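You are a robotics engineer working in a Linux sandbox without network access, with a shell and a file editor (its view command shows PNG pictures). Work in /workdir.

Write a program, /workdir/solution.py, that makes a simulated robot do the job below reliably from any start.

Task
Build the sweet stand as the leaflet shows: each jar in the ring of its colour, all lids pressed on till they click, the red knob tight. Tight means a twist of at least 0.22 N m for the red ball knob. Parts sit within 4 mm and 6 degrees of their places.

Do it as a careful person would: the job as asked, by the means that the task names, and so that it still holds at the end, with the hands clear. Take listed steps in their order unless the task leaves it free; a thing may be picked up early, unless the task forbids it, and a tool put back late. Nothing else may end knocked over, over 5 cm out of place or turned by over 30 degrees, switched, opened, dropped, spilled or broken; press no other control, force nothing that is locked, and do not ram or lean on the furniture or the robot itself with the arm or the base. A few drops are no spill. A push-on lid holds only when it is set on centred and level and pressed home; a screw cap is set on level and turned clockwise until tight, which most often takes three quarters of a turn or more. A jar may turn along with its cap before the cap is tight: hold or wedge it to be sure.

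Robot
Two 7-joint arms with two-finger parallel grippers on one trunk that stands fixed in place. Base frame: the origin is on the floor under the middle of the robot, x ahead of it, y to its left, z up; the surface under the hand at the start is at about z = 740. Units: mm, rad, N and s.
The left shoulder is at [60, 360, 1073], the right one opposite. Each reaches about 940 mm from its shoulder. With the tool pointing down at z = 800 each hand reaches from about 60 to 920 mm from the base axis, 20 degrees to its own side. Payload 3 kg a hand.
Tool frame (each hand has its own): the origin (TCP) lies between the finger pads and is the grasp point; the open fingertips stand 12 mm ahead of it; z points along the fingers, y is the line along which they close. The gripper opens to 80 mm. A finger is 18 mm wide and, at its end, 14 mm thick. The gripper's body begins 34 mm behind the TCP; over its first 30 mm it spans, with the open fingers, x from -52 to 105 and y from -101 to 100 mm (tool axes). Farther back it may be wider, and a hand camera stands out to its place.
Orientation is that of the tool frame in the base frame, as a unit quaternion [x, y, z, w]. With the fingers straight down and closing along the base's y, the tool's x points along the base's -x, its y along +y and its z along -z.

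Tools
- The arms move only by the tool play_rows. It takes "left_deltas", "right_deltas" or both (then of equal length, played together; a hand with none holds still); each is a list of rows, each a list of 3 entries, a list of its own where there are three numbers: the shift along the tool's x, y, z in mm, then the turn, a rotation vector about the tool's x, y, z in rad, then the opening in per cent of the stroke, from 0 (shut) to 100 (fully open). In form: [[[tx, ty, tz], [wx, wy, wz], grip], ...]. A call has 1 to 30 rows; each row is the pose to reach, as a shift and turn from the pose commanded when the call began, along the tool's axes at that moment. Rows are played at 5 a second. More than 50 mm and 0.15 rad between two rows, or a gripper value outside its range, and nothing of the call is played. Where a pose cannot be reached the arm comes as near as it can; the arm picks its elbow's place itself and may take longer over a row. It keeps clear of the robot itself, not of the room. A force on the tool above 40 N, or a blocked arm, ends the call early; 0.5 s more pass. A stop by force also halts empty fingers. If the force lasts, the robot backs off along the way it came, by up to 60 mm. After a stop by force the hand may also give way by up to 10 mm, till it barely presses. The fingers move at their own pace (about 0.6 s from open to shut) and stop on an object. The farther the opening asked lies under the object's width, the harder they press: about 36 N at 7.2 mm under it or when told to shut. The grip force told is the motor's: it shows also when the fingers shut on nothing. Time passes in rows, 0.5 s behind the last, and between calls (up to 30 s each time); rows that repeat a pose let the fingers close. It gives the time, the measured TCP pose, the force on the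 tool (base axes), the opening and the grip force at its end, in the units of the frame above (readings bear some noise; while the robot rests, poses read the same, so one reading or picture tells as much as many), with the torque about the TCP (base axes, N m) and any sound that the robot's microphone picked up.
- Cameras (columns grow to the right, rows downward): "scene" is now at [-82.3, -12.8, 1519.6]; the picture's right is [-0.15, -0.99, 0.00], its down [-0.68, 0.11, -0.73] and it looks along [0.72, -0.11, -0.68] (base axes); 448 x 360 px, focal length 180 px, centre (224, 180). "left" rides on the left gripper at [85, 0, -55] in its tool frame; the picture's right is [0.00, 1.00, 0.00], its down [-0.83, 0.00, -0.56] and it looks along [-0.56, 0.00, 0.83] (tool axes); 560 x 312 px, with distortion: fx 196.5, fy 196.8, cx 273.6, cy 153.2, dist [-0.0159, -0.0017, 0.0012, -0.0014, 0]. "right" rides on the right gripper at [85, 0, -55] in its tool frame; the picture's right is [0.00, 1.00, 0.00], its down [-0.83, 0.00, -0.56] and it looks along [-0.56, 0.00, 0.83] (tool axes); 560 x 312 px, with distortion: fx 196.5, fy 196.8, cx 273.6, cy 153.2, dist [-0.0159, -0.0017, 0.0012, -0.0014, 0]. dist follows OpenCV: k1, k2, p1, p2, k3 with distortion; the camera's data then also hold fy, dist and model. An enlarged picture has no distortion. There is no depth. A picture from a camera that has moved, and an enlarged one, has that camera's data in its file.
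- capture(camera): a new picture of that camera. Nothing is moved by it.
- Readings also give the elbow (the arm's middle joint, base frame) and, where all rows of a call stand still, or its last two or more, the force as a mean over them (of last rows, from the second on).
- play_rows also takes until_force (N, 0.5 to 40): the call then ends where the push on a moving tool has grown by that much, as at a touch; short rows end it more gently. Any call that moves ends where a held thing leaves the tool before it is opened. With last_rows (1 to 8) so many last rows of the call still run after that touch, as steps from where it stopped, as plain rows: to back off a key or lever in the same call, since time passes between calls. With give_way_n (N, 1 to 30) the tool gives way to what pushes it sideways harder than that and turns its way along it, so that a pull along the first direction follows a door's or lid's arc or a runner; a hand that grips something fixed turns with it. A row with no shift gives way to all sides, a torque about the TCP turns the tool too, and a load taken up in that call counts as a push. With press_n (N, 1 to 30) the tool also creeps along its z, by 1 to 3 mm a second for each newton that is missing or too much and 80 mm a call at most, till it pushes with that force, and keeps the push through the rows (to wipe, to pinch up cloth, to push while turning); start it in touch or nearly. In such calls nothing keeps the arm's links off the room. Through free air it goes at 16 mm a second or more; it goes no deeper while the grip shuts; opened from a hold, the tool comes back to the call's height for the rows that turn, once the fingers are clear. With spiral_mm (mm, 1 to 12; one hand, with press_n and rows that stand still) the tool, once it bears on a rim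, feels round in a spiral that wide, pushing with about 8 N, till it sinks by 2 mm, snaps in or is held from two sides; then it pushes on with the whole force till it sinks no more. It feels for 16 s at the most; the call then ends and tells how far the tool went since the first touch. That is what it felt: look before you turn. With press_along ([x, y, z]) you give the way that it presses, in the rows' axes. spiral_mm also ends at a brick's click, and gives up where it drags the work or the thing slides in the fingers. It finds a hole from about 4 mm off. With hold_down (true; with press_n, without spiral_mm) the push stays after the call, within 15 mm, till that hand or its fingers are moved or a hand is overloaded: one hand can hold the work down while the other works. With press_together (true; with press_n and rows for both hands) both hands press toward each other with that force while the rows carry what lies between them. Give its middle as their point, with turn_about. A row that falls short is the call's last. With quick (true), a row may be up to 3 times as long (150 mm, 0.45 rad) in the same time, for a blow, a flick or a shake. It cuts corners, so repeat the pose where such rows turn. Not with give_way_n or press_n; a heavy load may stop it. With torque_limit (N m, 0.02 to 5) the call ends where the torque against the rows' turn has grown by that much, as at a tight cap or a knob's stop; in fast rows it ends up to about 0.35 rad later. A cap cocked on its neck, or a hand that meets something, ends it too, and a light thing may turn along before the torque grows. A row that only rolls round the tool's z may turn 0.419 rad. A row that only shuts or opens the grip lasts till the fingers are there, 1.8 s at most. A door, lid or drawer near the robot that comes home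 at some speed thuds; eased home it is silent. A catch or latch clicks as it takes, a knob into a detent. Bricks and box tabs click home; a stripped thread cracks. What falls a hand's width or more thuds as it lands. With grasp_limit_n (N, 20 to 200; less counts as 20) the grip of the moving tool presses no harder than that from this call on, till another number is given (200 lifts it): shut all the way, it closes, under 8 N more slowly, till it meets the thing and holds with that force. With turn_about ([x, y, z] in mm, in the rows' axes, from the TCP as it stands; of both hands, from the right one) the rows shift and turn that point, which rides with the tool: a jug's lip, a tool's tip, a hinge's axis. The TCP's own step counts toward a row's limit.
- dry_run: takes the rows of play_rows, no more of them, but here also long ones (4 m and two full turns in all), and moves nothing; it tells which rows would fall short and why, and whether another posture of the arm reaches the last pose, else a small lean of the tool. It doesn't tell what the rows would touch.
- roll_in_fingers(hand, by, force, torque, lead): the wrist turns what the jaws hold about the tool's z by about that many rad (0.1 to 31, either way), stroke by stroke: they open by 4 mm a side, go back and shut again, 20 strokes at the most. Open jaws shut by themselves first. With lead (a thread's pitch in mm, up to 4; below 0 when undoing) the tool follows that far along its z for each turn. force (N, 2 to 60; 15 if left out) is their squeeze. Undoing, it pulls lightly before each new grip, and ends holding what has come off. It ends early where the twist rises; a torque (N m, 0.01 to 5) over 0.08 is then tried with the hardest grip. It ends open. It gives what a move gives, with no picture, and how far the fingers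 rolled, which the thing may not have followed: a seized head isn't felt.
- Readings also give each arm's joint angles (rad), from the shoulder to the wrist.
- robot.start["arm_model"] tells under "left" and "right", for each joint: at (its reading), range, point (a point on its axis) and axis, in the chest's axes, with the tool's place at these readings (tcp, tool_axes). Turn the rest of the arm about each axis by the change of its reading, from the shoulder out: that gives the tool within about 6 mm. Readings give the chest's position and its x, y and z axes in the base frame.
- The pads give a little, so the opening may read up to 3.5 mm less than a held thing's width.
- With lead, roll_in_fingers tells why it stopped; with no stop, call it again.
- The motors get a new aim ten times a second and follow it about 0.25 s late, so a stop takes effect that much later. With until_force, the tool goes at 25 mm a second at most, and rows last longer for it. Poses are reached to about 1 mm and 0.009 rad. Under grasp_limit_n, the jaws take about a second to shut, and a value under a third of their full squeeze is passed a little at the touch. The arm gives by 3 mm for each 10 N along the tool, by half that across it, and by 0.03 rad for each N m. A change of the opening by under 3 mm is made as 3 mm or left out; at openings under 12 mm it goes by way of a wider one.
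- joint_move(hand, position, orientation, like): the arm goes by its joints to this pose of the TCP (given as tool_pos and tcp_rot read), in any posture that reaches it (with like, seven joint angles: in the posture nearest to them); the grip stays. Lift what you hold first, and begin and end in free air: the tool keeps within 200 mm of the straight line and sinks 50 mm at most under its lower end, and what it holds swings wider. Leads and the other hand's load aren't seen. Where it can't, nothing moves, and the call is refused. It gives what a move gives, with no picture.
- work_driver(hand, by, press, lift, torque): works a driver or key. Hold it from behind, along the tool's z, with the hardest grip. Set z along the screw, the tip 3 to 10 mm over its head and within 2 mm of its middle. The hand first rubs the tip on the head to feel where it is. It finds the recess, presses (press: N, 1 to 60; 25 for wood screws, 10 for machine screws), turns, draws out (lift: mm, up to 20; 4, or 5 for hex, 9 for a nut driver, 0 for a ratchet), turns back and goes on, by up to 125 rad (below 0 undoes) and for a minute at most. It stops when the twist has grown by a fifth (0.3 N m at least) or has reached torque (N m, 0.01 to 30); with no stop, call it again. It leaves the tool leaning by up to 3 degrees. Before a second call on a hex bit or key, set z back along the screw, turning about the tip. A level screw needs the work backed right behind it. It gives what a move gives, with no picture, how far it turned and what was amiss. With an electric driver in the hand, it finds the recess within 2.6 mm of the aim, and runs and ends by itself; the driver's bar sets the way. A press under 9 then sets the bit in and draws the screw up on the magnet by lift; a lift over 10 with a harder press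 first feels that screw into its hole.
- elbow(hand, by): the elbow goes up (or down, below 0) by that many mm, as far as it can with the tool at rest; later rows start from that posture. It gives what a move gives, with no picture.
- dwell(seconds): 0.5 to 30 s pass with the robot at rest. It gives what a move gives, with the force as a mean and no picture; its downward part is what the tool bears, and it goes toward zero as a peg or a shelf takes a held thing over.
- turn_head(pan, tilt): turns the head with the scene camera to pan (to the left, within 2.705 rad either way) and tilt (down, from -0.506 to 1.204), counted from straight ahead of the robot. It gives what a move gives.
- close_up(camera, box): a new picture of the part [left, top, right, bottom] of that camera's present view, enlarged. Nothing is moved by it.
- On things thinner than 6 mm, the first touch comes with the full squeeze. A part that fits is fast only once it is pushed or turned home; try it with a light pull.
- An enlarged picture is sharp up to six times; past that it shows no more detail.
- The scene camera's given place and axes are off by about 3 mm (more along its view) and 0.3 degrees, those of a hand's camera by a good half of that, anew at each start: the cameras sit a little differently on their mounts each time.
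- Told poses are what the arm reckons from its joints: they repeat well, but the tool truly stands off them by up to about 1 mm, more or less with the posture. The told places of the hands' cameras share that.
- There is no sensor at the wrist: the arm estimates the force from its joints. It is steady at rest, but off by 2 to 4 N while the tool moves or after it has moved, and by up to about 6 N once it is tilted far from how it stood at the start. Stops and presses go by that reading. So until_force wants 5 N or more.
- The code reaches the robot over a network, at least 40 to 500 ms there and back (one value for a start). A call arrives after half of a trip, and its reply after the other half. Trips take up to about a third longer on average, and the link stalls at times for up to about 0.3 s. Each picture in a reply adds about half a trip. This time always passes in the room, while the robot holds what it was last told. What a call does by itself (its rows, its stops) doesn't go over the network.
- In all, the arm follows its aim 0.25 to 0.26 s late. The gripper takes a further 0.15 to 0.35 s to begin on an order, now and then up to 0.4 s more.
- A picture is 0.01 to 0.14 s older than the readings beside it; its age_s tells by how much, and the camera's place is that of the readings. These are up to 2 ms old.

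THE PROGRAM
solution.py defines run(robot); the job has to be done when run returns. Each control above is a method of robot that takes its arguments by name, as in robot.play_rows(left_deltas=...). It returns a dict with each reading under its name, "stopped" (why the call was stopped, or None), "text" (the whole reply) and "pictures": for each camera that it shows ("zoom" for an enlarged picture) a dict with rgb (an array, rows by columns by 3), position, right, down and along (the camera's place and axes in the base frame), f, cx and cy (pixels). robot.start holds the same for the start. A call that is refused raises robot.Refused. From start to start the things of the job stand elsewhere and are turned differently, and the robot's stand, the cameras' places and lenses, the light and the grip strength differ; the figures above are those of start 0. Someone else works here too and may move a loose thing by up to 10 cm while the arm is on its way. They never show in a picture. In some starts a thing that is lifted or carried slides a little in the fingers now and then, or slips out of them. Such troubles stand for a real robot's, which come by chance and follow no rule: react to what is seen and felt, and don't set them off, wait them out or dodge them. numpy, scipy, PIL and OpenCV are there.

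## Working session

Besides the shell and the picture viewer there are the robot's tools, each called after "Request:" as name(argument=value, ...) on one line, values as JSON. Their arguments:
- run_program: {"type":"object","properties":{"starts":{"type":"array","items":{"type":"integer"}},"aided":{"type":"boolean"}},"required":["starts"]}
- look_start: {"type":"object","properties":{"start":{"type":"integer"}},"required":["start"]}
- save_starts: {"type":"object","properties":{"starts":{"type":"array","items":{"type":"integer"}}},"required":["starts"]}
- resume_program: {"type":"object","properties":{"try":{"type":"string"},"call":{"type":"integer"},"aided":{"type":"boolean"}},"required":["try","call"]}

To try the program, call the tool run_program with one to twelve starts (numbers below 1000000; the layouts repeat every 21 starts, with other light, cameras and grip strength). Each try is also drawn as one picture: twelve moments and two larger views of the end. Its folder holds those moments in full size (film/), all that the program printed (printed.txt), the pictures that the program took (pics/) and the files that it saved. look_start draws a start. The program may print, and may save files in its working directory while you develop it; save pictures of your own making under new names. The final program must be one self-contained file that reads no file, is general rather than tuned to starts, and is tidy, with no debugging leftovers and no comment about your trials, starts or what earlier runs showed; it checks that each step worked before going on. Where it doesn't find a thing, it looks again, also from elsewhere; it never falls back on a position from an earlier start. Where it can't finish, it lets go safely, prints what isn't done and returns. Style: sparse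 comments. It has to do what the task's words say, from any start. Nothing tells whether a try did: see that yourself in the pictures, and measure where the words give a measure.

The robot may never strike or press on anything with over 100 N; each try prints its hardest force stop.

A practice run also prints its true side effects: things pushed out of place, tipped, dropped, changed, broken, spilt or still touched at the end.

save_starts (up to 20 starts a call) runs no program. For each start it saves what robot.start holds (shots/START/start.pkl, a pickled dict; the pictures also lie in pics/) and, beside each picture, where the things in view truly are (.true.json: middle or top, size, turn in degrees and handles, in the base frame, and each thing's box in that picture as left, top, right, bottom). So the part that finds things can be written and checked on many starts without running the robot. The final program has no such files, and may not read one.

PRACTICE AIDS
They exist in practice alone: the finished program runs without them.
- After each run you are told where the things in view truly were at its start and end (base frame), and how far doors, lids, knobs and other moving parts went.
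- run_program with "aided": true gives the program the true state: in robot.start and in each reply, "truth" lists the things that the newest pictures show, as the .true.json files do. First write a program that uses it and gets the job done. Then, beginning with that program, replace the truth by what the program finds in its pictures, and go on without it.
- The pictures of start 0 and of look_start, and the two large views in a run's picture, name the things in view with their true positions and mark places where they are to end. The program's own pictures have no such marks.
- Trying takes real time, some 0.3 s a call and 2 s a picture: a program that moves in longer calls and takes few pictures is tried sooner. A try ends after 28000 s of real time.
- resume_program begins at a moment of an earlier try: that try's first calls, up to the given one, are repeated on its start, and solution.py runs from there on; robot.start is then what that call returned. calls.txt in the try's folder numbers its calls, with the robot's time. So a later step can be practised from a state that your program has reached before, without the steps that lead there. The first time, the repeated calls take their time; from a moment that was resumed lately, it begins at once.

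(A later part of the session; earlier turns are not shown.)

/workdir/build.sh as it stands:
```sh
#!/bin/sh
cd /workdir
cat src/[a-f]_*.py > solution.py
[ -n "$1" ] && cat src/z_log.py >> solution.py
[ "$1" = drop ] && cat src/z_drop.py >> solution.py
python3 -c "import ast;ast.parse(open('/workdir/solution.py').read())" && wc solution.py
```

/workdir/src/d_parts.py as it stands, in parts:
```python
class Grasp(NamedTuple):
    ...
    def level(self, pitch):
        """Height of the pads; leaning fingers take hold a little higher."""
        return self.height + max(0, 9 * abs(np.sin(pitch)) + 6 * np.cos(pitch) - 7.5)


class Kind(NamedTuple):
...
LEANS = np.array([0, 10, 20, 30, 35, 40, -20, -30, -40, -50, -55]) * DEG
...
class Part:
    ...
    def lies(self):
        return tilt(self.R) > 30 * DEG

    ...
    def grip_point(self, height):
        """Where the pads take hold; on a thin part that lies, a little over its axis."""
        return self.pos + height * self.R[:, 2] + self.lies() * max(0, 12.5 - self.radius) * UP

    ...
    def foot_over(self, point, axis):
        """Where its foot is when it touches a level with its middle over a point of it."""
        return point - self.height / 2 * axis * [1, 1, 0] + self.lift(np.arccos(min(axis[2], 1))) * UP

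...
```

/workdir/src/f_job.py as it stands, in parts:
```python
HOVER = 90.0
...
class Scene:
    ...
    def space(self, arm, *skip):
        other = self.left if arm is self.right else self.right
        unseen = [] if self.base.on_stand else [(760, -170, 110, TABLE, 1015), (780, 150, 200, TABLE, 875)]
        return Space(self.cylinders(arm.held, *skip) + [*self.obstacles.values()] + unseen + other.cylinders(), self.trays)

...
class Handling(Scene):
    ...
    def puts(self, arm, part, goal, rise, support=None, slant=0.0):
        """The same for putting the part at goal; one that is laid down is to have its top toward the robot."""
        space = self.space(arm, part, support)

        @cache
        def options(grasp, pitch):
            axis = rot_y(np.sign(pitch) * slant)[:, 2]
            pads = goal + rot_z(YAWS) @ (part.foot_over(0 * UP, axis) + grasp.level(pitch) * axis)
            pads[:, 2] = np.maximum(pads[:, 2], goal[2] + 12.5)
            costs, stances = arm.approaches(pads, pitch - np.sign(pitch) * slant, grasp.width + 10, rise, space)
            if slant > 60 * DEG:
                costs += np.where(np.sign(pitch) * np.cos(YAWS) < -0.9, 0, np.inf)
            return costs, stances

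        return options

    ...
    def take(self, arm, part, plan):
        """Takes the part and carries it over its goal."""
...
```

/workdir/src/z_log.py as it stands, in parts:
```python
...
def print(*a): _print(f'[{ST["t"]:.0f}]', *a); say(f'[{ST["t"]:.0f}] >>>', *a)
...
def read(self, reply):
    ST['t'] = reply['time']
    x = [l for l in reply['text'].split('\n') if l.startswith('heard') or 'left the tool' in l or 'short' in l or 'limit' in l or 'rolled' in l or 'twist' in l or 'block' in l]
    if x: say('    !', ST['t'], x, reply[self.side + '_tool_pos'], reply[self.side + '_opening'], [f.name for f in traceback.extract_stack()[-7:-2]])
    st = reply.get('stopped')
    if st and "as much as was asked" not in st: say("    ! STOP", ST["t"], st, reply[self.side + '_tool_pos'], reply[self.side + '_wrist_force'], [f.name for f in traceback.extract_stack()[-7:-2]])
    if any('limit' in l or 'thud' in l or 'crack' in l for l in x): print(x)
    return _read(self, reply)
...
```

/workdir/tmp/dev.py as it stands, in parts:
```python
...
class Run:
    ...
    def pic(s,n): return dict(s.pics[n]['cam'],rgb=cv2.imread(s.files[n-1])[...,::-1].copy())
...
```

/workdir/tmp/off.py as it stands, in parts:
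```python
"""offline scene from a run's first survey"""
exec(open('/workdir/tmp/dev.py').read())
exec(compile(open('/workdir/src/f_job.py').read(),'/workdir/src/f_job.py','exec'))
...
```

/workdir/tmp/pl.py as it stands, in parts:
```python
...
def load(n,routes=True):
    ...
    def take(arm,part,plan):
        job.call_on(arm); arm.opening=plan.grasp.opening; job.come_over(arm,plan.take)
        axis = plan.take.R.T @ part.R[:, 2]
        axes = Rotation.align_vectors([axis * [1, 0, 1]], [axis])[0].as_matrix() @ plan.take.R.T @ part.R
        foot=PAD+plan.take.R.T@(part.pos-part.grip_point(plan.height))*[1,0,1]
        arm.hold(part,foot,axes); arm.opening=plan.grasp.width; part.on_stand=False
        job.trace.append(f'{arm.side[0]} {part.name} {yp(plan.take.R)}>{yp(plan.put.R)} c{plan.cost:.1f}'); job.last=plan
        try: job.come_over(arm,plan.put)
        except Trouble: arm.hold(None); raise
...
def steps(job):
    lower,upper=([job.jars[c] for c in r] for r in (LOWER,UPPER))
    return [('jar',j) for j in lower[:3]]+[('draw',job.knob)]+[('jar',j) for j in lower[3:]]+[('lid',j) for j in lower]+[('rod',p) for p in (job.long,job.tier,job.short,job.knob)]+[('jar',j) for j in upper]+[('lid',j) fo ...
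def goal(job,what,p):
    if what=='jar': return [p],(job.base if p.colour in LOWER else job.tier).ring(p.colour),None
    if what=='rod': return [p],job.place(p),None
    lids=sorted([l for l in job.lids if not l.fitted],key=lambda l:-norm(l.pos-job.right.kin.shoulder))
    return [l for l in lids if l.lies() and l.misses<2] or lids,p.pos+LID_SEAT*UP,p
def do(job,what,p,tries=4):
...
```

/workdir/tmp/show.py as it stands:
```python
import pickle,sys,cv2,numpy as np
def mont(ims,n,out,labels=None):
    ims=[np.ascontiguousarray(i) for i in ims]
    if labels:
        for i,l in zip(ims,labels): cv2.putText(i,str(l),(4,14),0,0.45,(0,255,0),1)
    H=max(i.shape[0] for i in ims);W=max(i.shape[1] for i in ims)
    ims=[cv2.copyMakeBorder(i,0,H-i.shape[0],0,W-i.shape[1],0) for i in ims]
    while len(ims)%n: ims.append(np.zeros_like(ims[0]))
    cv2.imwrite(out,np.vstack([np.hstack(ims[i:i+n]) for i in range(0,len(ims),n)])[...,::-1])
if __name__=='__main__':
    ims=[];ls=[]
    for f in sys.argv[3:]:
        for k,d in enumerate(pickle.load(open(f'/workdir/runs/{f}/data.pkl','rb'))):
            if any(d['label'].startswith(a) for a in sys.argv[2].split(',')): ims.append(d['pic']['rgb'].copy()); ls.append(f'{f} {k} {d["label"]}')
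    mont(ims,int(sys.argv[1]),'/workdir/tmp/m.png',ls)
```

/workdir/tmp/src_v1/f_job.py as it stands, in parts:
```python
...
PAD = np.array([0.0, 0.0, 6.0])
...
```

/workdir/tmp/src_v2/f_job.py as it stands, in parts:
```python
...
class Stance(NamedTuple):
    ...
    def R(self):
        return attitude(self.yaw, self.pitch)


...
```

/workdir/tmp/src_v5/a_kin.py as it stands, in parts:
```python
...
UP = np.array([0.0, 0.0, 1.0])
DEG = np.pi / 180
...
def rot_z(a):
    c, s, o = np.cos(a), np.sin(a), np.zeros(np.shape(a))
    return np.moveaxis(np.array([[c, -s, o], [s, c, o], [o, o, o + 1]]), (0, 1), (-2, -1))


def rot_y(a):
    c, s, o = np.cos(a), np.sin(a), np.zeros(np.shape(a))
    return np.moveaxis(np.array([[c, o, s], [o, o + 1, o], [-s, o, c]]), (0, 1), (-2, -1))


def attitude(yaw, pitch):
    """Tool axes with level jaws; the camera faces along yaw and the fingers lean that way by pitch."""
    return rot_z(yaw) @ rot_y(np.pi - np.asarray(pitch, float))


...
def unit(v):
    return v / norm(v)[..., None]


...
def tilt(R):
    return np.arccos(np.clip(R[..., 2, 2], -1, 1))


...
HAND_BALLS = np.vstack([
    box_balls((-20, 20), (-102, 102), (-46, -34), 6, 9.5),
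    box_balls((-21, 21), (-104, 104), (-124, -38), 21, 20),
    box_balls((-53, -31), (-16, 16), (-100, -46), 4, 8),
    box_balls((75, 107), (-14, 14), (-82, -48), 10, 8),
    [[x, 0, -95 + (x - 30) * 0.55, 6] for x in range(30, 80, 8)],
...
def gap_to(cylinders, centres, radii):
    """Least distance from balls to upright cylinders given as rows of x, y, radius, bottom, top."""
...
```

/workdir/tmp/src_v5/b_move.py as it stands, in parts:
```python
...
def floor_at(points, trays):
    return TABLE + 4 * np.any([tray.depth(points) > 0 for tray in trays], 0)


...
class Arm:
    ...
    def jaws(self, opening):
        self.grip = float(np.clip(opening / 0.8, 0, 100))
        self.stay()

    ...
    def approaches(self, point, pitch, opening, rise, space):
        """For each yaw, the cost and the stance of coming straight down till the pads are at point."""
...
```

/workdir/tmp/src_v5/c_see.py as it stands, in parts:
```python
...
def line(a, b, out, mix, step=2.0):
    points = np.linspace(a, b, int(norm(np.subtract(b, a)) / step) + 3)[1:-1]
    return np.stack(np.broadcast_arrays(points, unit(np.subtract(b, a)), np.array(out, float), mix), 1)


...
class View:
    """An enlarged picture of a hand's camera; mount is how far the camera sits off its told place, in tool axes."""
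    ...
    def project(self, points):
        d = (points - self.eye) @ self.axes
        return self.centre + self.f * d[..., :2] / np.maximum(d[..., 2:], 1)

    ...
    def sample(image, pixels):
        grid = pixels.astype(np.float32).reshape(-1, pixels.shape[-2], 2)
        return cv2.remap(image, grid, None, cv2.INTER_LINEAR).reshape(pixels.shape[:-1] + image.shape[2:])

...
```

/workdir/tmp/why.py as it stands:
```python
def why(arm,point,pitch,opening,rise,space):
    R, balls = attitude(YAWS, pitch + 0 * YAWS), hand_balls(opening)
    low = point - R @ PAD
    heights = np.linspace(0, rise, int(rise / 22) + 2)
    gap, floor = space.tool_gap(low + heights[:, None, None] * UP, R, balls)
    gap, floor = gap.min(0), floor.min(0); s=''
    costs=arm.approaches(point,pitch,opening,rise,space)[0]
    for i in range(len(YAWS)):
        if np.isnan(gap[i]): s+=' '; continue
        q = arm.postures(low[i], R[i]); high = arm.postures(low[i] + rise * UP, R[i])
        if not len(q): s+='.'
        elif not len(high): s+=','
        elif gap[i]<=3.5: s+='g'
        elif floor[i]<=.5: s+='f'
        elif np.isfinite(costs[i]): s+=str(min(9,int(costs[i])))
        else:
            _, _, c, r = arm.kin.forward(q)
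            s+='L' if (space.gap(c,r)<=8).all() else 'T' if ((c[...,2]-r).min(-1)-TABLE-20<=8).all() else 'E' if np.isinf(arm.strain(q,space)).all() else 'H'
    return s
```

```bash
cd /workdir; for s in 63 67 72 77; do echo "== $s"; grep -n "INJECT\|search\|relay\|clear_way\|>>> \|STOP" runs/027_start$s/log.txt | grep -v "twist\|Not done" | sed 's/np.float64//g; s/array//g' | cut -c1-190 | head -48; done
```

```text
== 63
8:    ! STOP 51.8 stopped in row 2 (right hand): the force on the tool passed its limit at 40 N (the readings are from after the stop); the commanded pose is now the measured one [712.5, 29.
9:[52] >>> ['stopped in row 2 (right hand): the force on the tool passed its limit at 40 N (the readings are from after the stop); the commanded pose is now the measured one']
10:[54] INJECT drop green jar right [713.5  30.2 830.3]
11:[58] >>> setback: the green jar slipped out
14:  [105] search ('green jar', ([712.3,  29.4, 744. ]), 0, (([713.,  29., 744.]), 103.0, 0)) cpu 3.4
29:[160] INJECT drop yellow jar right [627.3  51.5 851. ]
30:[164] >>> setback: the yellow jar slipped out
34:  [216] search ('yellow jar', ([608.9,  69.7, 770.8]), 91, (([629., 103., 743.]), 58.0, 90)) cpu 4.8
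35:  [224] relay ('yellow jar', 0, False, ([608.9,  69.7, 770.8])) cpu 1.9
36:  [224] relay ('yellow jar', 0, False, ([608.9,  69.7, 770.8])) cpu 2.0
37:  [224] relay ('yellow jar', 91, False, ([608.9,  69.7, 770.8])) cpu 6.1
42:[259] INJECT drop purple jar left [604.   91.9 849.4]
43:[263] >>> setback: the purple jar slipped out
46:  [308] search ('yellow jar', ([646.6,  45.7, 770.3]), 89, (([660.,  81., 744.]), 248.0, 90)) cpu 2.5
49:  [340] search ('purple jar', ([644.2, 186.7, 770.7]), 89, (([608., 198., 734.]), 163.0, 90)) cpu 20.0
61:  [387] relay ('yellow jar', 0, False, ([646.6,  45.7, 770.3])) cpu 4.2
62:  [387] relay ('yellow jar', 0, False, ([646.6,  45.7, 770.3])) cpu 4.1
63:  [387] relay ('yellow jar', 89, False, ([646.6,  45.7, 770.3])) cpu 12.9
71:  [443] relay ('pink jar', 0, True, ([600.9, -60. , 740.4])) cpu 6.2
72:  [443] clear_way ('yellow jar', True) cpu 11.2
73:  [447] relay ('yellow jar', 0, False, ([646.6,  45.7, 770.3])) cpu 4.3
74:  [447] relay ('yellow jar', 0, False, ([646.6,  45.7, 770.3])) cpu 4.3
86:  [504] search ('yellow jar', ([760.7,  81.4, 770.4]), 90, (([723.,  87., 740.]), -10.0, 90)) cpu 2.9
87:  [504] relay ('yellow jar', 89, True, ([760.7,  81.4, 770.4])) cpu 17.6
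88:  [511] relay ('yellow jar', 0, False, ([760.7,  81.4, 770.4])) cpu 4.0
89:  [511] relay ('yellow jar', 0, False, ([760.7,  81.4, 770.4])) cpu 4.0
94:[543] INJECT drop orange jar right [602.8  28.4 784. ]
95:[546] >>> setback: the orange jar slipped out
98:  [594] search ('orange jar', ([601.1,  27.5, 744. ]), 0, (([602.,  27., 744.]), 180.0, 0)) cpu 3.4
100:  [608] search ('yellow jar', ([760.3,  80.5, 771.7]), 90, (([723.,  87., 740.]), -10.0, 90)) cpu 3.6
102:  [618] search ('purple jar', ([643.8, 186.7, 769.9]), 89, (([608., 198., 734.]), 163.0, 90)) cpu 3.4
114:  [670] search ('yellow jar', ([699.9,  81.9, 744. ]), 0, (([699.,  81., 744.]), -8.0, 0)) cpu 3.3
115:  [670] relay ('yellow jar', 0, True, ([699.9,  81.9, 744. ])) cpu 12.2
165:[830] INJECT drop lid right [ 738.7 -334.5  840.1]
166:[833] >>> setback: the lid slipped out
169:  [884] search ('purple jar', ([644.6, 188.4, 771. ]), 89, (([608., 200., 734.]), 163.0, 90)) cpu 3.6
171:  [901] search ('lid', ([ 793.6, -386.5,  769.9]), 143, None) cpu 5.1
187:  [972] search ('lid', ([686.9,  76.3, 744. ]), 0, (([686.,  77., 744.]), -27.0, 0)) cpu 4.6
188:  [972] relay ('lid', 52, True, ([686.9,  76.3, 744. ])) cpu 18.4
247:  [1190] relay ('long sleeve', 0, True, ([620.3,  60.3, 744.1])) cpu 8.8
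264:[1268] INJECT drop upper tier right [ 759.8 -514.2  807.1]
265:[1272] >>> setback: the upper tier slipped out
268:  [1327] search ('upper tier', ([ 759.3, -513. ,  744. ]), 0, (([ 759., -514.,  744.]), 0.0, 0)) cpu 9.1
270:  [1346] search ('purple jar', ([644.6, 188.3, 771. ]), 89, (([608., 200., 734.]), 163.0, 90)) cpu 3.9
289:[1448] INJECT drop short sleeve left [801.6 137.9 770.4]
300:  [1464] relay ('short sleeve', 0, True, ([620.5,  59.4, 744.1])) cpu 23.5
335:[1545] INJECT drop knob left [824.2  29.  798.8]
336:[1548] >>> setback: the knob slipped out
== 67
12:  [91] relay ('green jar', 0, True, ([620.6, -60.3, 740. ])) cpu 4.6
109:[411] INJECT drop lid right [ 663.6 -340.9  780.8]
110:[415] >>> setback: the lid slipped out
113:  [474] search ('lid', ([ 672.8, -333.5,  744. ]), 0, (([ 672., -334.,  744.]), 92.0, 0)) cpu 4.0
143:[588] INJECT drop long sleeve left [810.9 192.8 851.5]
145:[590] >>> ['heard: thud']
146:[592] >>> setback: the long sleeve slipped out
149:  [649] search ('long sleeve', ([809.5, 190.2, 744. ]), 0, (([810., 192., 744.]), 80.0, 0)) cpu 5.1
164:  [705] relay ('long sleeve', 0, True, ([619.8, -60. , 740.1])) cpu 5.2
204:  [873] relay ('short sleeve', 0, True, ([620.6, -60. , 740. ])) cpu 11.0
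208:[896] INJECT drop short sleeve right [621.6 -58.9 775.2]
209:[900] >>> setback: the short sleeve slipped out
212:  [955] search ('short sleeve', ([ 621.2, -131.4,  750.4]), 91, (([ 620., -102.,  738.]), 87.0, 90)) cpu 6.2
213:  [966] relay ('short sleeve', 0, False, ([ 621.2, -131.4,  750.4])) cpu 4.3
214:  [966] relay ('short sleeve', 0, False, ([ 621.2, -131.4,  750.4])) cpu 4.3
215:  [966] relay ('short sleeve', 0, False, ([620.9, -71.4, 749.1])) cpu 3.9
216:  [966] relay ('short sleeve', 0, False, ([620.9, -71.4, 749.1])) cpu 3.9
217:  [966] relay ('short sleeve', 91, False, ([ 621.2, -131.4,  750.4])) cpu 12.9
218:  [966] relay ('short sleeve', 91, False, ([620.9, -71.4, 749.1])) cpu 12.7
219:  [966] clear_way ('short sleeve', False) cpu 10.4
220:[966] >>> setback: no way to fetch the short sleeve
223:  [1042] search ('short sleeve', ([ 615.2, -130.8,  749.1]), 89, (([ 620., -102.,  738.]), 87.0, 90)) cpu 13.7
224:  [1062] relay ('short sleeve', 0, False, ([ 615.2, -130.8,  749.1])) cpu 4.6
225:  [1062] relay ('short sleeve', 0, False, ([ 615.2, -130.8,  749.1])) cpu 4.3
226:  [1062] relay ('short sleeve', 0, False, ([618.5, -70.9, 749.9])) cpu 4.0
227:  [1062] relay ('short sleeve', 0, False, ([618.5, -70.9, 749.9])) cpu 4.0
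228:  [1062] relay ('short sleeve', 89, False, ([ 615.2, -130.8,  749.1])) cpu 13.2
229:  [1062] relay ('short sleeve', 89, False, ([618.5, -70.9, 749.9])) cpu 12.7
230:  [1062] clear_way ('short sleeve', False) cpu 10.6
231:[1062] >>> setback: no way to fetch the short sleeve
234:  [1142] search ('short sleeve', ([ 621.2, -132. ,  749.9]), 90, (([ 620., -102.,  738.]), 87.0, 90)) cpu 11.2
235:  [1158] relay ('short sleeve', 0, False, ([ 621.2, -132. ,  749.9])) cpu 4.3
236:  [1158] relay ('short sleeve', 0, False, ([ 621.2, -132. ,  749.9])) cpu 4.3
237:  [1158] relay ('short sleeve', 0, False, ([623.5, -72. , 749.9])) cpu 4.1
238:  [1158] relay ('short sleeve', 0, False, ([623.5, -72. , 749.9])) cpu 4.0
239:  [1158] relay ('short sleeve', 90, False, ([ 621.2, -132. ,  749.9])) cpu 13.2
240:  [1158] relay ('short sleeve', 90, False, ([623.5, -72. , 749.9])) cpu 13.4
241:  [1158] clear_way ('short sleeve', False) cpu 11.2
242:[1158] >>> setback: no way to fetch the short sleeve
245:  [1238] search ('short sleeve', ([624.5, -71.3, 749.5]), 91, (([ 620., -102.,  738.]), 87.0, 90)) cpu 14.2
246:  [1258] relay ('short sleeve', 0, False, ([624.5, -71.3, 749.5])) cpu 4.1
247:  [1258] relay ('short sleeve', 0, False, ([624.5, -71.3, 749.5])) cpu 3.9
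248:  [1258] relay ('short sleeve', 0, False, ([ 621.3, -131.2,  748.7])) cpu 3.9
249:  [1258] relay ('short sleeve', 0, False, ([ 621.3, -131.2,  748.7])) cpu 3.9
250:  [1258] relay ('short sleeve', 91, False, ([624.5, -71.3, 749.5])) cpu 11.9
251:  [1258] relay ('short sleeve', 91, False, ([ 621.3, -131.2,  748.7])) cpu 12.1
252:  [1258] clear_way ('short sleeve', False) cpu 9.2
253:[1258] >>> setback: no way to fetch the short sleeve
== 72
52:  [190] relay ('blue jar', 0, True, ([620.2, -39.8, 740.3])) cpu 7.2
56:[213] INJECT drop blue jar right [630.6 -41.2 831.8]
57:[216] >>> setback: the blue jar slipped out
60:  [267] search ('blue jar', ([609.5, -50.3, 766.3]), 90, (([622., -86., 735.]), 107.0, 90)) cpu 2.9
61:  [274] relay ('blue jar', 0, False, ([609.5, -50.3, 766.3])) cpu 2.1
62:  [274] relay ('blue jar', 0, False, ([609.5, -50.3, 766.3])) cpu 2.1
63:  [274] relay ('blue jar', 90, False, ([609.5, -50.3, 766.3])) cpu 6.4
64:  [274] clear_way ('blue jar', False) cpu 3.8
65:[274] >>> setback: no way to fetch the blue jar
68:  [330] search ('blue jar', ([609.6, -50.8, 766.4]), 89, (([622., -86., 735.]), 107.0, 90)) cpu 2.8
80:  [372] relay ('blue jar', 0, False, ([609.6, -50.8, 766.4])) cpu 2.9
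81:  [372] relay ('blue jar', 0, False, ([609.6, -50.8, 766.4])) cpu 2.0
82:  [372] relay ('blue jar', 89, False, ([609.6, -50.8, 766.4])) cpu 6.0
83:  [372] clear_way ('blue jar', False) cpu 3.8
84:[372] >>> setback: no way to fetch the blue jar
87:  [429] search ('blue jar', ([609.9, -50.3, 766.6]), 89, (([622., -86., 735.]), 107.0, 90)) cpu 3.4
88:  [436] relay ('blue jar', 0, False, ([609.9, -50.3, 766.6])) cpu 2.0
89:  [436] relay ('blue jar', 0, False, ([609.9, -50.3, 766.6])) cpu 2.0
90:  [436] relay ('blue jar', 89, False, ([609.9, -50.3, 766.6])) cpu 6.2
91:  [436] clear_way ('blue jar', False) cpu 4.0
92:[436] >>> setback: no way to fetch the blue jar
95:  [493] search ('blue jar', ([609.9, -50.3, 766.5]), 89, (([622., -86., 735.]), 107.0, 90)) cpu 3.3
96:  [500] relay ('blue jar', 0, False, ([609.9, -50.3, 766.5])) cpu 2.0
97:  [500] relay ('blue jar', 0, False, ([609.9, -50.3, 766.5])) cpu 1.9
98:  [500] relay ('blue jar', 89, False, ([609.9, -50.3, 766.5])) cpu 6.2
99:  [500] clear_way ('blue jar', False) cpu 3.7
100:[500] >>> setback: no way to fetch the blue jar
103:  [556] search ('blue jar', ([609.5, -50.4, 766.3]), 89, (([622., -86., 735.]), 107.0, 90)) cpu 2.8
104:  [563] relay ('blue jar', 0, False, ([609.5, -50.4, 766.3])) cpu 1.8
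105:  [563] relay ('blue jar', 0, False, ([609.5, -50.4, 766.3])) cpu 1.7
106:  [563] relay ('blue jar', 89, False, ([609.5, -50.4, 766.3])) cpu 5.5
107:  [563] clear_way ('blue jar', False) cpu 3.5
108:[563] >>> setback: no way to fetch the blue jar
111:  [620] search ('blue jar', ([609.9, -50.2, 766.3]), 90, (([622., -86., 735.]), 107.0, 90)) cpu 3.2
112:  [626] relay ('blue jar', 0, False, ([609.9, -50.2, 766.3])) cpu 1.9
113:  [626] relay ('blue jar', 0, False, ([609.9, -50.2, 766.3])) cpu 1.9
114:  [626] relay ('blue jar', 90, False, ([609.9, -50.2, 766.3])) cpu 5.8
115:  [626] clear_way ('blue jar', False) cpu 3.6
116:[626] >>> setback: no way to fetch the blue jar
119:  [680] search ('blue jar', ([609.7, -50.7, 766.5]), 89, (([622., -86., 735.]), 107.0, 90)) cpu 3.1
120:  [687] relay ('blue jar', 0, False, ([609.7, -50.7, 766.5])) cpu 2.0
121:  [687] relay ('blue jar', 0, False, ([609.7, -50.7, 766.5])) cpu 2.0
122:  [687] relay ('blue jar', 89, False, ([609.7, -50.7, 766.5])) cpu 6.0
123:  [687] clear_way ('blue jar', False) cpu 3.8
124:[687] >>> setback: no way to fetch the blue jar
126:[687] >>> cpu 162
== 77
32:[125] >>> setback: the red jar is not where it was
139:[471] INJECT drop long sleeve left [822.2 178.2 841.8]
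140:[474] >>> setback: the long sleeve slipped out
143:  [529] search ('long sleeve', ([822.5, 177.8, 744. ]), 0, (([823., 179., 744.]), 83.0, 0)) cpu 5.3
153:  [581] relay ('long sleeve', 0, True, ([619.6,  19.5, 744. ])) cpu 4.7
170:[662] INJECT drop upper tier right [ 757.  -566.6  820.1]
171:[666] >>> setback: the upper tier slipped out
174:  [716] search ('upper tier', ([ 757. , -565.3,  744. ]), 0, (([ 757., -566.,  744.]), 0.0, 0)) cpu 8.6
195:  [822] relay ('short sleeve', 0, True, ([619.6,  19.9, 744. ])) cpu 12.5
225:  [912] relay ('knob', 0, True, ([620.1,  20.4, 744.1])) cpu 7.4
245:[1128] INJECT drop purple jar right [611.5 146.1 809.6]
246:[1132] >>> setback: the purple jar slipped out
249:  [1189] search ('purple jar', ([612.5, 145.6, 744. ]), 0, (([612., 146., 744.]), -26.0, 0)) cpu 3.4
267:[1244] INJECT drop white jar right [726.4 214.3 769.2]
268:[1247] >>> setback: the white jar slipped out
271:  [1304] search ('white jar', ([727.1, 214.9, 744. ]), 0, (([727., 215., 744.]), 262.0, 0)) cpu 3.6
316:[1438] INJECT drop lid right [ 608.7 -438.   873.5]
318:[1439] >>> ['heard: thud']
319:[1441] >>> setback: the lid slipped out
322:  [1497] search ('lid', ([ 643.6, -509.9,  768.7]), 142, None) cpu 5.0
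330:  [1550] search ('lid', ([619.8,  51.4, 744. ]), 0, None) cpu 4.2
331:  [1550] relay ('lid', 52, True, ([619.8,  51.4, 744. ])) cpu 7.6
346:[1604] INJECT drop lid right [ 554.2 -243.   797.2]
347:[1608] >>> setback: the lid slipped out
350:  [1661] search ('lid', ([ 557.9, -251. ,  740. ]), 0, (([ 558., -252.,  740.]), 48.0, 0)) cpu 4.4
362:[1701] >>> The stand is built.
363:[1701] >>> cpu 149
```

```bash
cd /workdir; grep -h -A1 "take ('.*jar'" runs/027_start*/log.txt | grep check_hold | sed 's/.*check_hold//; s/moved.*prior//' | awk '{printf "%s; ", $0}' | sed 's/ jar share//g' | cut -c1-2500; echo; sed -n 1,10p runs/027_start63/log.txt | cut -c1-330; grep -c . runs/027_start63/log.txt; sed -n 289,420p runs/027_start63/log.txt | grep "INJECT\|search\|relay\|clear_way" | sed 's/np.float64//g; s/array//g' | cut -c1-150
```

```text
 green 0.82  [-0.1  1.   2.6];  red 0.74  [0.4 1.  2.2];  pink 0.79  [0.4 0.6 0.4];  yellow 0.46  [35.1 -6.7 31.1] truetilt 89;  yellow 0.42  [1.4 1.6 1.6] truetilt 1;  yellow 0.80  [ 0.4 -0.1  1.3];  blue 0.55  [-0.2 -0.5  4. ];  orange 0.83  [-0.6  1.3  1. ];  purple 0.83  [ 1.2 -0.1  1.9];  purple 0.85  [0.1 0.6 0.7];  white 0.71  [0.6 0.3 1.7] truetilt 1;  white 0.72  [0.1 0.  1.9] truetilt 1;  pink 0.63  [-0.3  0.1  1.9];  green 0.76  [-0.9 -0.5  0.1];  green 0.54  [ 0.4 -0.6  4.4];  yellow 0.82  [0.9 0.5 1.9];  red 0.74  [0.7 0.5 0.9];  blue 0.69  [-0.1  1.1  1.6] truetilt 1;  orange 0.89  [0.4 0.3 0.3];  green 0.86  [ 0.  -0.6  0.9] truetilt 1;  yellow 0.78  [-0.5 -0.8  0.8];  red 0.74  [-1.1 -1.2  0.8];  blue 0.70  [ 0.4  0.4 -0.5];  orange 0.84  [-0.8 -0.7 -0.2];  green 0.73  [0.5 0.8 0.6];  yellow 0.72  [-0.5 -0.   0.7];  red 0.65  [-0.3  0.7  0.4] truetilt 1;  blue 0.70  [-0.2  1.8  0.6];  orange 0.69  [ 0.7  0.3 -0.4];  purple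 0.81  [0.  0.4 0.9];  white 0.68  [0.5 1.5 1.6] truetilt 1;  pink 0.63  [0.  0.8 1.8] truetilt 1; 

    #1 mount_from pad_outline share 0.89 moved [-1.6  0.6  0.4] tilt 180.0 
    #2 mount_from pad_outline share 0.91 moved [-1.6  0.1  0.3] tilt 179.4 
  [35] survey [] cpu 5.0
  [35] plan ('green jar', [714.0, 28.0, 744.0], (70.5, (10, 50), (10, 85))) cpu 1.3
    #12 locate green jar share 0.84 moved [-0.6  1.6  0.8] tilt 0.0 err [0.4 0.8 0.8] prior [ 0.9 -0.8  0. ]
    #13 locate green jar share 0.80 moved [-0.  -0.4  0.8] tilt 0.0 err [0.3 0.5 0.8] prior [0.4 0.8 0. ]
    ! 51.8 ['stopped in row 2 (right hand): the force on the tool passed its limit at 40 N (the readings are from after the stop); the commanded pose is now the measured one'] [712.5, 29.4, 822.6] 41.0 ['take', 'jaws', 'stay', 'play', 'call']
    ! STOP 51.8 stopped in row 2 (right hand): the force on the tool passed its limit at 40 N (the readings are from after the stop); the commanded pose is now the measured one [712.5, 29.4, 822.6] [-1.8, 0.8, 0.9] ['take', 'jaws', 'stay', 'play', 'call']
[52] >>> ['stopped in row 2 (right hand): the force on the tool passed its limit at 40 N (the readings are from after the stop); the commanded pose is now the measured one']
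[54] INJECT drop green jar right [713.5  30.2 830.3]
517
[1448] INJECT drop short sleeve left [801.6 137.9 770.4]
  [1464] relay ('short sleeve', 0, True, ([620.5,  59.4, 744.1])) cpu 23.5
[1545] INJECT drop knob left [824.2  29.  798.8]
  [1596] search ('knob', ([824.2,  28.8, 744. ]), 0, None) cpu 1.7
  [1609] search ('purple jar', ([644.6, 188.5, 770.5]), 89, (([608., 200., 734.]), 163.0, 90)) cpu 4.1
  [1656] relay ('knob', 0, True, ([620.2,  60.4, 744. ])) cpu 11.8
  [1920] search ('purple jar', ([639.4, 191.8, 771. ]), 90, (([602., 203., 734.]), 164.0, 90)) cpu 3.6
  [1967] search ('purple jar', ([641.8,  59.4, 744. ]), 0, (([640.,  60., 744.]), 269.0, 0)) cpu 3.4
  [1967] relay ('purple jar', 0, True, ([641.8,  59.4, 744. ])) cpu 8.4
[2038] INJECT drop white jar left [690.  176.1 834.4]
  [2086] search ('white jar', ([694. , 197.2, 769.5]), 89, (([700., 235., 744.]), 261.0, 90)) cpu 3.8
```

```bash
cd /workdir; export OPENBLAS_NUM_THREADS=1; cat tmp/dev.py | head -50; sed -n 57,60p runs/027_start72/log.txt | cut -c1-150; cat > tmp/d2.py <<'E'
exec(open('/workdir/tmp/dev.py').read())
r=Run('027_start72'); ks=[k for k,d in r.pics.items() if 'seek' in d['by']][:3]; print(ks)
pos=np.array([609.5,-50.3,766.3]); ax=unit(np.array([622,-86,766.3])-pos); side=np.cross(UP,ax); out=[]
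for k in ks:
    p=r.pic(k); v=View(p,r.pics[k]['mount'])
    d=v.eye-(pos+60*ax); d-=d@ax*ax; s=np.cross(unit(d),ax)
    zz,rr=np.meshgrid(np.arange(30,85,.1),np.arange(-32,32,.1))
    im=View.sample(p['rgb'],v.project(pos+zz[...,None]*ax+rr[...,None]*s)).copy()
    for z in range(35,85,5): cv2.line(im,((z-30)*10,0),((z-30)*10,25),(255,0,0),1); cv2.putText(im,str(z),((z-30)*10-10,40),0,.4,(255,0,0))
    out.append(im)
cv2.imwrite('tmp/o.png',np.hstack(out)[...,::-1])
E
python3 tmp/d2.py
```

```text
import pickle,sys,time,glob
sys.path.insert(0,'/workdir/tmp')
from show import mont
for _f in sorted(glob.glob('/workdir/src/[a-e]_*.py')): exec(compile(open(_f).read(),_f,'exec'))
from scipy.optimize import least_squares
cv2.setNumThreads(1)
np.set_printoptions(precision=2,suppress=True,linewidth=170)
def loadrun(n): return pickle.load(open(f'/workdir/runs/{n}/data.pkl','rb'))
def overlay(pic,view,items,sc=1,blockers=()):
    im=cv2.resize(pic['rgb'],None,fx=sc,fy=sc,interpolation=cv2.INTER_CUBIC)
    im=np.clip(im*min(3,110/np.median(im)),0,255).astype(np.uint8)
    for outline,pos,R in items:
        for u in view.edges(outline,pos,R,blockers)[1]:
            cv2.circle(im,tuple((((u+.5)*sc-.5)*16).round().astype(int).tolist()),12,(0,255,0),-1,cv2.LINE_AA,4)
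    return im
def tfind(T,name): return [t for t in T if name in t['name']]
def tpos(t): return np.array([*t['centre'][:2],t['foot_top_z'][0]])
def bundle(pics,things,m0=np.zeros(6),free_f=False,iters=(6,4,3,2.5,2.5),blockers=()):
    """things: list of [outline,pos,yaw]; returns mount, f scale, things"""
    x=np.r_[m0*[1,1,1,1000,1000,1000],0,np.concatenate([np.r_[p,y/DEG] for _,p,y in things])]
    V=[View(p,m0) for p in pics]
    def setv(x):
        for v,p in zip(V,pics):
            A=np.array([p[k] for k in ('right','down','along')]).T
            v.eye=p['position']+A@x[:3]; v.axes=A@Rotation.from_rotvec(x[3:6]/1000).as_matrix(); v.f=p['f']*(1+x[6]/1000)
    for reach in iters:
        setv(x); obs=[]
        for v in V:
            for k,(o,_,_) in enumerate(things):
                pos,R=x[7+4*k:10+4*k],rot_z(x[10+4*k]*DEG)
                P,u,n,mix=v.edges(o,pos,R,blockers)
                if len(P)<10: continue
                off,sure=v.offsets(u,n,mix,reach); obs.append((v,k,(P-pos)@R,u+off[:,None]*n,n,np.sqrt(sure)))
        def res(x):
            setv(x)
            return np.concatenate([((v.project(x[7+4*k:10+4*k]+L@rot_z(x[10+4*k]*DEG).T)-u)*n).sum(1)*w for v,k,L,u,n,w in obs]+[x[:3]/5,x[3:6]/5,[x[6]*(.1 if free_f else 100)]])
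        r=least_squares(res,x,loss='cauchy',f_scale=.2*reach); x=r.x
    return x,np.median(abs(r.fun))

def mounts(D):
    out={}
    for d in D:
        if d['label']=='open': out[d['side']]=mount_from(d['pic'])[0]
    return out
class Run:
    def __init__(s,n):
        s.name=n; s.log=pickle.load(open(f'/workdir/runs/{n}/log.pkl','rb')); s.pics={d['n']:d for d in s.log if d['k']=='pic'}
        s.files=sorted(glob.glob(f'/workdir/runs/{n}/pics/*zoom.png'),key=lambda f:int(f.split('/')[-1].split('_')[0])); s.files=s.files[len(s.files)-len(s.pics):] if len(s.files)>len(s.pics) else s.files
        s.matches=[d for d in s.log if d['k']=='match' and d['by'] not in('refine','mount_from')]
    def pic(s,n): return dict(s.pics[n]['cam'],rgb=cv2.imread(s.files[n-1])[...,::-1].copy())
[216] >>> setback: the blue jar slipped out
  [258] survey ['blue jar'] cpu 1.4
  [267] seek ('blue jar', array([629.9, -41.2, 869.3]), '->', array([609.5, -50.3, 766.3]), 90, 0.65, 414) cpu 2.9
  [267] search ('blue jar', array([609.5, -50.3, 766.3]), 90, (array([622., -86., 735.]), 107.0, 90)) cpu 2.9
[41, 42, 43]
```

View /workdir/tmp/o.png

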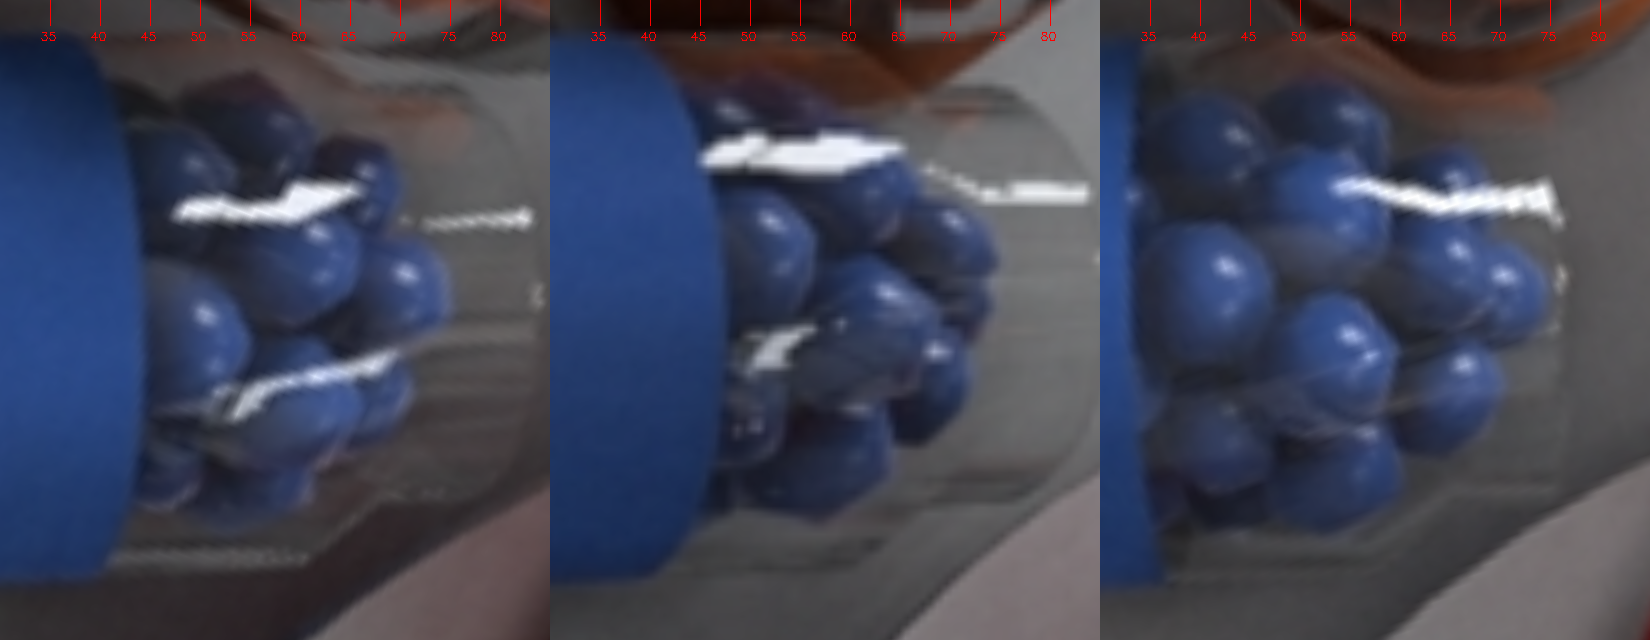

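```bash
cd /workdir; export OPENBLAS_NUM_THREADS=1; python3 tmp/pt.py <<'E'
@@ d_parts.py
<<<<
    opening: float  # on the way in
====
    opening: float  # on the way in
    slop: float = 0.067  # how far askew a lying part may be to the jaws
>>>>
<<<<
    proof: float = 0.52  # share of its outline by which it is known in a search
====
    rough: tuple = ()  # further grasps for when it lies
    proof: float = 0.52  # share of its outline by which it is known in a search
>>>>
<<<<
JAR = Kind(
....
TIER = Kind(
====
JAR = Kind(((27, 0, 57), (21.5, 57, 75)), (Grasp(71.5, 41, 56),), (0, 10, 5, 20, 30, 35), 60, (90, 180),
           (Grasp(43, 53.6, 80, 0.3), Grasp(13, 53.6, 80, 0.3)), 0.45)
LID = Kind(((25.5, 0, 13), (8, 13, 28)), (Grasp(20.5, 14.6, 34),), (0, 10, 5, 20, 30, 35), 50, (141, 90),
           (Grasp(5, 50, 66), Grasp(5, 50, 78, 0.3)))
LONG = Kind(((10, 0, 125),), (Grasp(113, 19.4, 40),), (55, 60), 256, (90,), (Grasp(95, 19.4, 60, 0.5), Grasp(62, 19.4, 60, 0.5)))
SHORT = Kind(((10, 0, 60),), (Grasp(37, 19.4, 40), Grasp(47, 19.4, 40)), (0, 10, 20), 100, (90,), (Grasp(44, 19.4, 60, 0.5),))
>>>>
<<<<
LID_RIM = Grasp(5, 50, 66)
====
>>>>
<<<<
        grasps = [LID_RIM] if self.kind is LID and tilt(self.R) > 70 * DEG else self.kind.grasps
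....
    def righted(self):
====
        overturned = self.kind is LID and tilt(self.R) > 70 * DEG
        grasps = (() if overturned else self.kind.grasps) + (self.kind.rough if self.lies() else ())
        tilts = (tilt(self.R), -tilt(self.R)) if self.lies() else (0,)
        return [(1.5 * rank + lean ** 2 / 2, grasp, lean + t) for rank, grasp in enumerate(grasps) for lean in LEANS
                for t in tilts if abs(lean + t - np.sign(t) * slant) < 62 * DEG and self.fits_hand(grasp, lean + t)]

    def fits_hand(self, grasp, pitch):
        centres = grasp.level(pitch) * UP + (HAND_BALLS[:, :3] - PAD) @ attitude(0.0, pitch).T
        return gap_to([(0, 0, *cylinder) for cylinder in self.kind.shape], centres, HAND_BALLS[:, 3]) > 3

>>>>
@@ f_job.py
<<<<
        lean = np.where(abs(axis[:, 1]) < 0.5, np.arctan2(axis[:, 0], axis[:, 2]), np.nan)
....
            return np.where(costs > 2.5
====
        skew = np.minimum(abs(axis[:, 1]), 0.99)
        rise = part.kind.rise if part.on_stand else HOVER

        @cache
        def options(grasp, pitch):
            awkward = (skew / (grasp.slop if part.lies() else 0.2)) ** 2
            passes = (grasp.width + 18 * skew) / np.sqrt(1 - skew ** 2) < grasp.opening - 6
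            lean = np.where(passes & (awkward < 2.5 + part.misses), np.arctan2(axis[:, 0], axis[:, 2]), np.nan)
            costs, stances = arm.approaches(part.grip_point(grasp.level(pitch)), pitch - lean, grasp.opening, rise, space)
            costs += awkward
>>>>
E
cat > tmp/cases.py <<'E'
exec(open('/workdir/tmp/pl.py').read())
C=[(9,3,(622,-86),90,-71),(4,12,(620,-102),90,88),(19,5,(873,-298),141,-170),(15,15,(800,-21),180,128),(4,2,(752,219),180,-37),(20,5,(877,-306),141,167),(20,14,(842,119),90,-40),(12,17,(666,-322),141,11),(12,10,(819,42),90,-10),(7,10,(743,104),90,-41),(4,10,(778,226),90,-165)]
for i in map(int,sys.argv[1:]):
    n,k,xy,slant,az=C[i]; xy=np.array(xy,float); job=load(n,routes=False); S=[s for s in steps(job) if s[0]!='draw']
    for what,p in S[:k]:
        c,seat,sup=goal(job,what,p); q=c[0]; q.pos,q.R,q.on_stand,q.fitted=seat,job.base.R,True,True
    what,p=S[k]; c,seat,sup=goal(job,what,p); q=c[0]
    q.R=rot_z(az*DEG)@rot_y(slant*DEG); q.pos=q.foot_over(np.r_[xy,floor_at(xy,job.trays)],q.R[:,2]); q.misses=1
    t0=time.time(); ok=do(job,what,p,4)
    print('OK ' if q.fitted else 'BAD',i,n,k,q.name,xy.round(),slant,round(az),f'{time.time()-t0:.0f}s',job.trace,flush=True)
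E
sed -i "s/job.trace.append(f'{arm.side\[0\]} {part.name} {yp/job.trace.append(f'{arm.side[0]} {part.name} h{plan.grasp.height} {yp/" tmp/pl.py
./build.sh; (timeout 550 python3 tmp/cases.py 0 2 4 6 8 10 & timeout 550 python3 tmp/cases.py 1 3 5 7 9; wait) | cut -c1-520
```

```text
patched 2
 1692 10803 83742 solution.py
OK  1 4 12 short sleeve [ 620. -102.] 90 88 12s ['r short sleeve h44 (-40, 110)>(50, -20) c4.4 @[620, -60]', 'r short sleeve h37 (0, -5)>(0, -15) c1.2']
OK  0 9 3 blue jar [622. -86.] 90 -71 40s ['l blue jar h13 (10, -70)>(10, 175) c3.9 @[620, 100] t90 az175', 'r blue jar h71.5 (-55, 175)>(35, 15) c0.8 @[620, -40]', 'r blue jar h71.5 (35, -20)>(35, -60) c0.8']
BAD 2 19 5 lid [ 873. -298.] 141 -170 13s ['!! no way to fetch the lid', 'r lid h20.5 (0, -40)>(0, 5) c0.2']
BAD 4 4 2 red jar [752. 219.] 180 -37 339s ['l red jar h13 (0, 90)>(0, -155) c3.1 @[620, -60] t180 az-155', 'l red jar h13 (0, -40)>(0, -155) c3.0 @[620, -60] t180 az-155', 'l red jar h13 (0, -40)>(0, -155) c3.0 @[620, -60] t180 az-155', 'l red jar h13 (0, -40)>(0, -155) c3.0 @[620, -60] t180 az-155', 'l red jar h13 (0, -40)>(0, -155) c3.0 @[620, -60] t180 az-155', 'l red jar h13 (0, -40)>(0, -155) c3.0 @[620, -60] t180 az-155', 'l red jar h13 (0, -40)>(0, -155) c3.0 @[620, -60] t180 az-155', 'l red jar h13 (0, -40
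OK  6 20 14 purple jar [842. 119.] 90 -40 31s ['l purple jar h43 (10, -20)>(10, 170) c3.9 @[680, 20] t90 az170', 'l purple jar h71.5 (30, -10)>(-60, -125) c0.2 @[680, 20]', 'r purple jar h71.5 (5, 30)>(5, 20) c1.6']
OK  8 12 10 long sleeve [819.  42.] 90 -10 91s ['r knob h16 (-30, -100)>(-30, -100) c1.5 @[620, 20]', 'l long sleeve h62 (30, -40)>(-60, -155) c5.5 @[600, -100]', 'r long sleeve h113 (55, -15)>(55, -25) c1.3']
```

```bash
cd /workdir; export OPENBLAS_NUM_THREADS=1; python3 tmp/pt.py <<'E'
@@ d_parts.py
<<<<
        turned = not self.lies() or self.turned_round and self.R[0, 2] < -0.8
        return [self.righted()] + [tilt(self.R)] * int(not turned)
====
        return [self.righted()] + ([tilt(self.R)] if self.lies() and self.turned_round <= self.misses // 2 else [])
>>>>
<<<<
        self.turned_round = False
====
        self.turned_round = 0
>>>>
@@ f_job.py
<<<<
                    part.turned_round = bool(turning)
====
                    part.turned_round += turning
>>>>
<<<<
    def puts(self, arm, part, goal, rise, support=None, slant=0.0):
        """The same for putting the part at goal; one that is laid down is to have its top toward the robot."""
====
    def puts(self, arm, part, goal, rise, support=None, slant=0.0):
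        """The same for putting the part at goal; one that stays lying is to have its top toward the robot."""
>>>>
<<<<
            if slant > 60 * DEG:
====
            if part.lies() and slant == tilt(part.R) and not arm.held:
>>>>
E
./build.sh; (timeout 550 python3 tmp/cases.py 4 10 3 0 & timeout 550 python3 tmp/cases.py 5 7 9 1; wait) | cut -c1-620
```

```text
patched 2
 1691 10801 83741 solution.py
BAD 5 20 5 lid [ 877. -306.] 141 167 14s ['!! no way to fetch the lid', 'r lid h20.5 (10, -30)>(10, 85) c0.1']
OK  7 12 17 lid [ 666. -322.] 141 11 16s ['r lid h5 (17, 35)>(20, 155) c3.4 @[640, 20] t141 az155', 'r lid h5 (35, -25)>(-54, 160) c0.3 @[640, 20]', 'r lid h20.5 (5, 30)>(5, 150) c0.7']
OK  4 4 2 red jar [752. 219.] 180 -37 51s ['l red jar h13 (-55, -85)>(35, 50) c5.6 @[780, 180] t90 az50', 'l red jar h13 (-20, 60)>(-20, 155) c7.4 @[720, 160] t90 az155', 'l purple jar h71.5 (0, -50)>(0, -60) c0.0 @[620, -60]', 'r red jar h43 (40, 0)>(-50, -80) c5.6 @[660, 160]', 'r red jar h71.5 (0, 45)>(0, 35) c0.2']
OK  9 7 10 long sleeve [743. 104.] 90 -41 78s ['l pink jar h71.5 (0, -25)>(0, -35) c0.0 @[620, 0]', 'r long sleeve h62 (-40, -80)>(50, -5) c6.2 @[600, -100]', 'r long sleeve h113 (55, -15)>(55, -25) c1.3']
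OK  1 4 12 short sleeve [ 620. -102.] 90 88 12s ['r short sleeve h44 (-40, 110)>(50, -20) c4.4 @[620, -60]', 'r short sleeve h37 (0, -5)>(0, -15) c1.2']
OK  10 4 10 long sleeve [778. 226.] 90 -165 69s ['l white jar h71.5 (0, -10)>(0, -45) c0.0 @[620, -60]', 'l long sleeve h95 (-30, -145)>(60, -130) c2.4 @[640, 60]', 'r long sleeve h113 (55, 5)>(55, -30) c1.3']
OK  3 15 15 white jar [800. -21.] 180 128 11s ['l white jar h13 (30, -45)>(-60, -150) c3.3 @[680, 20] t90 az30', 'l white jar h43 (30, -125)>(-60, -145) c4.4 @[680, 20]', 'r white jar h71.5 (30, 30)>(30, -45) c0.2']
OK  0 9 3 blue jar [622. -86.] 90 -71 38s ['l blue jar h13 (10, -70)>(10, 175) c3.9 @[620, 100] t90 az175', 'r blue jar h71.5 (-55, 175)>(35, 15) c0.8 @[620, -40]', 'r blue jar h71.5 (35, -20)>(35, -60) c0.8']
```

```bash
cd /workdir; export OPENBLAS_NUM_THREADS=1; python3 tmp/pt.py <<'E'
@@ f_job.py
<<<<
        axis = take.R.T @ part.R[:, 2]
....
        arm.jaws(0)
====
        axes = arm.R.T @ part.R
        axes = Rotation.align_vectors([axes[:, 2] * [1, 0, 1]], [axes[:, 2]])[0].as_matrix() @ axes
        foot = arm.R.T @ (pads - arm.p) * [1, 0, 1] + axes @ part.R.T @ (part.pos - part.grip_point(height))
>>>>
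E
cat > tmp/d1.py <<'E'
exec(open('/workdir/tmp/pl.py').read()); exec(open('/workdir/tmp/why.py').read())
for n,k,xy,slant,az in [(19,5,(873,-298),141,-170),(20,5,(877,-306),141,167)]:
    xy=np.array(xy,float); job=load(n,routes=False); S=[s for s in steps(job) if s[0]!='draw']
    for what,p in S[:k]:
        c,seat,sup=goal(job,what,p); q=c[0]; q.pos,q.R,q.on_stand,q.fitted=seat,job.base.R,True,True
    what,p=S[k]; c,seat,sup=goal(job,what,p); q=c[0]
    q.R=rot_z(az*DEG)@rot_y(slant*DEG); q.pos=q.foot_over(np.r_[xy,floor_at(xy,job.trays)],q.R[:,2]); q.misses=1
    arm=job.right; space=job.space(arm,q); print(job.base.pos, space.leaflet_x)
    for lean in LEANS: print(f'{lean/DEG:4.0f}',why(arm,q.grip_point(5),lean,66,HOVER,space))
E
python3 tmp/d1.py
```

```text
patched 1
[ 772.83 -208.4   740.  ] 928.0
   0 ........................................................................
  10 .............................ggggggggggggggggg..........................
  20 ........................gggggggggggggggggggggggggg......................
  30 .......................gggggggggggggggggggggggggggg.....................
  35 .......................gggggggggggggggggggggggggggg.....................
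  40 .......................ggggggggggggggggggggggggggggg....................
 -20 gggggggggggggg..............................................gggggggggggg
 -30 ggggggggggggggg............................................ggggggggggggg
 -40 gggggggggggggggg...........................................ggggggggggggg
 -50 ggggggggggggggg............................................ggggggggggggg
 -55 ggggggggggggggg............................................ggggggggggggg
[ 784.78 -208.99  740.  ] 938.0
   0 ........................................................................
  10 ...............................ggggggggggggg............................
  20 .........................ggggggggggggggggggggggggg......................
  30 ........................ggggggggggggggggggggggggggg.....................
  35 .......................gggggggggggggggggggggggggggg.....................
  40 .......................gggggggggggggggggggggggggggg.....................
 -20 gggggggggggggg...............................................ggggggggggg
 -30 ggggggggggggggg.............................................gggggggggggg
 -40 ggggggggggggggg............................................ggggggggggggg
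 -50 ggggggggggggggg............................................ggggggggggggg
 -55 ggggggggggggggg.............................................gggggggggggg
```

```bash
cd /workdir; ./build.sh drop
```

```text
 1784 11641 90099 solution.py
```

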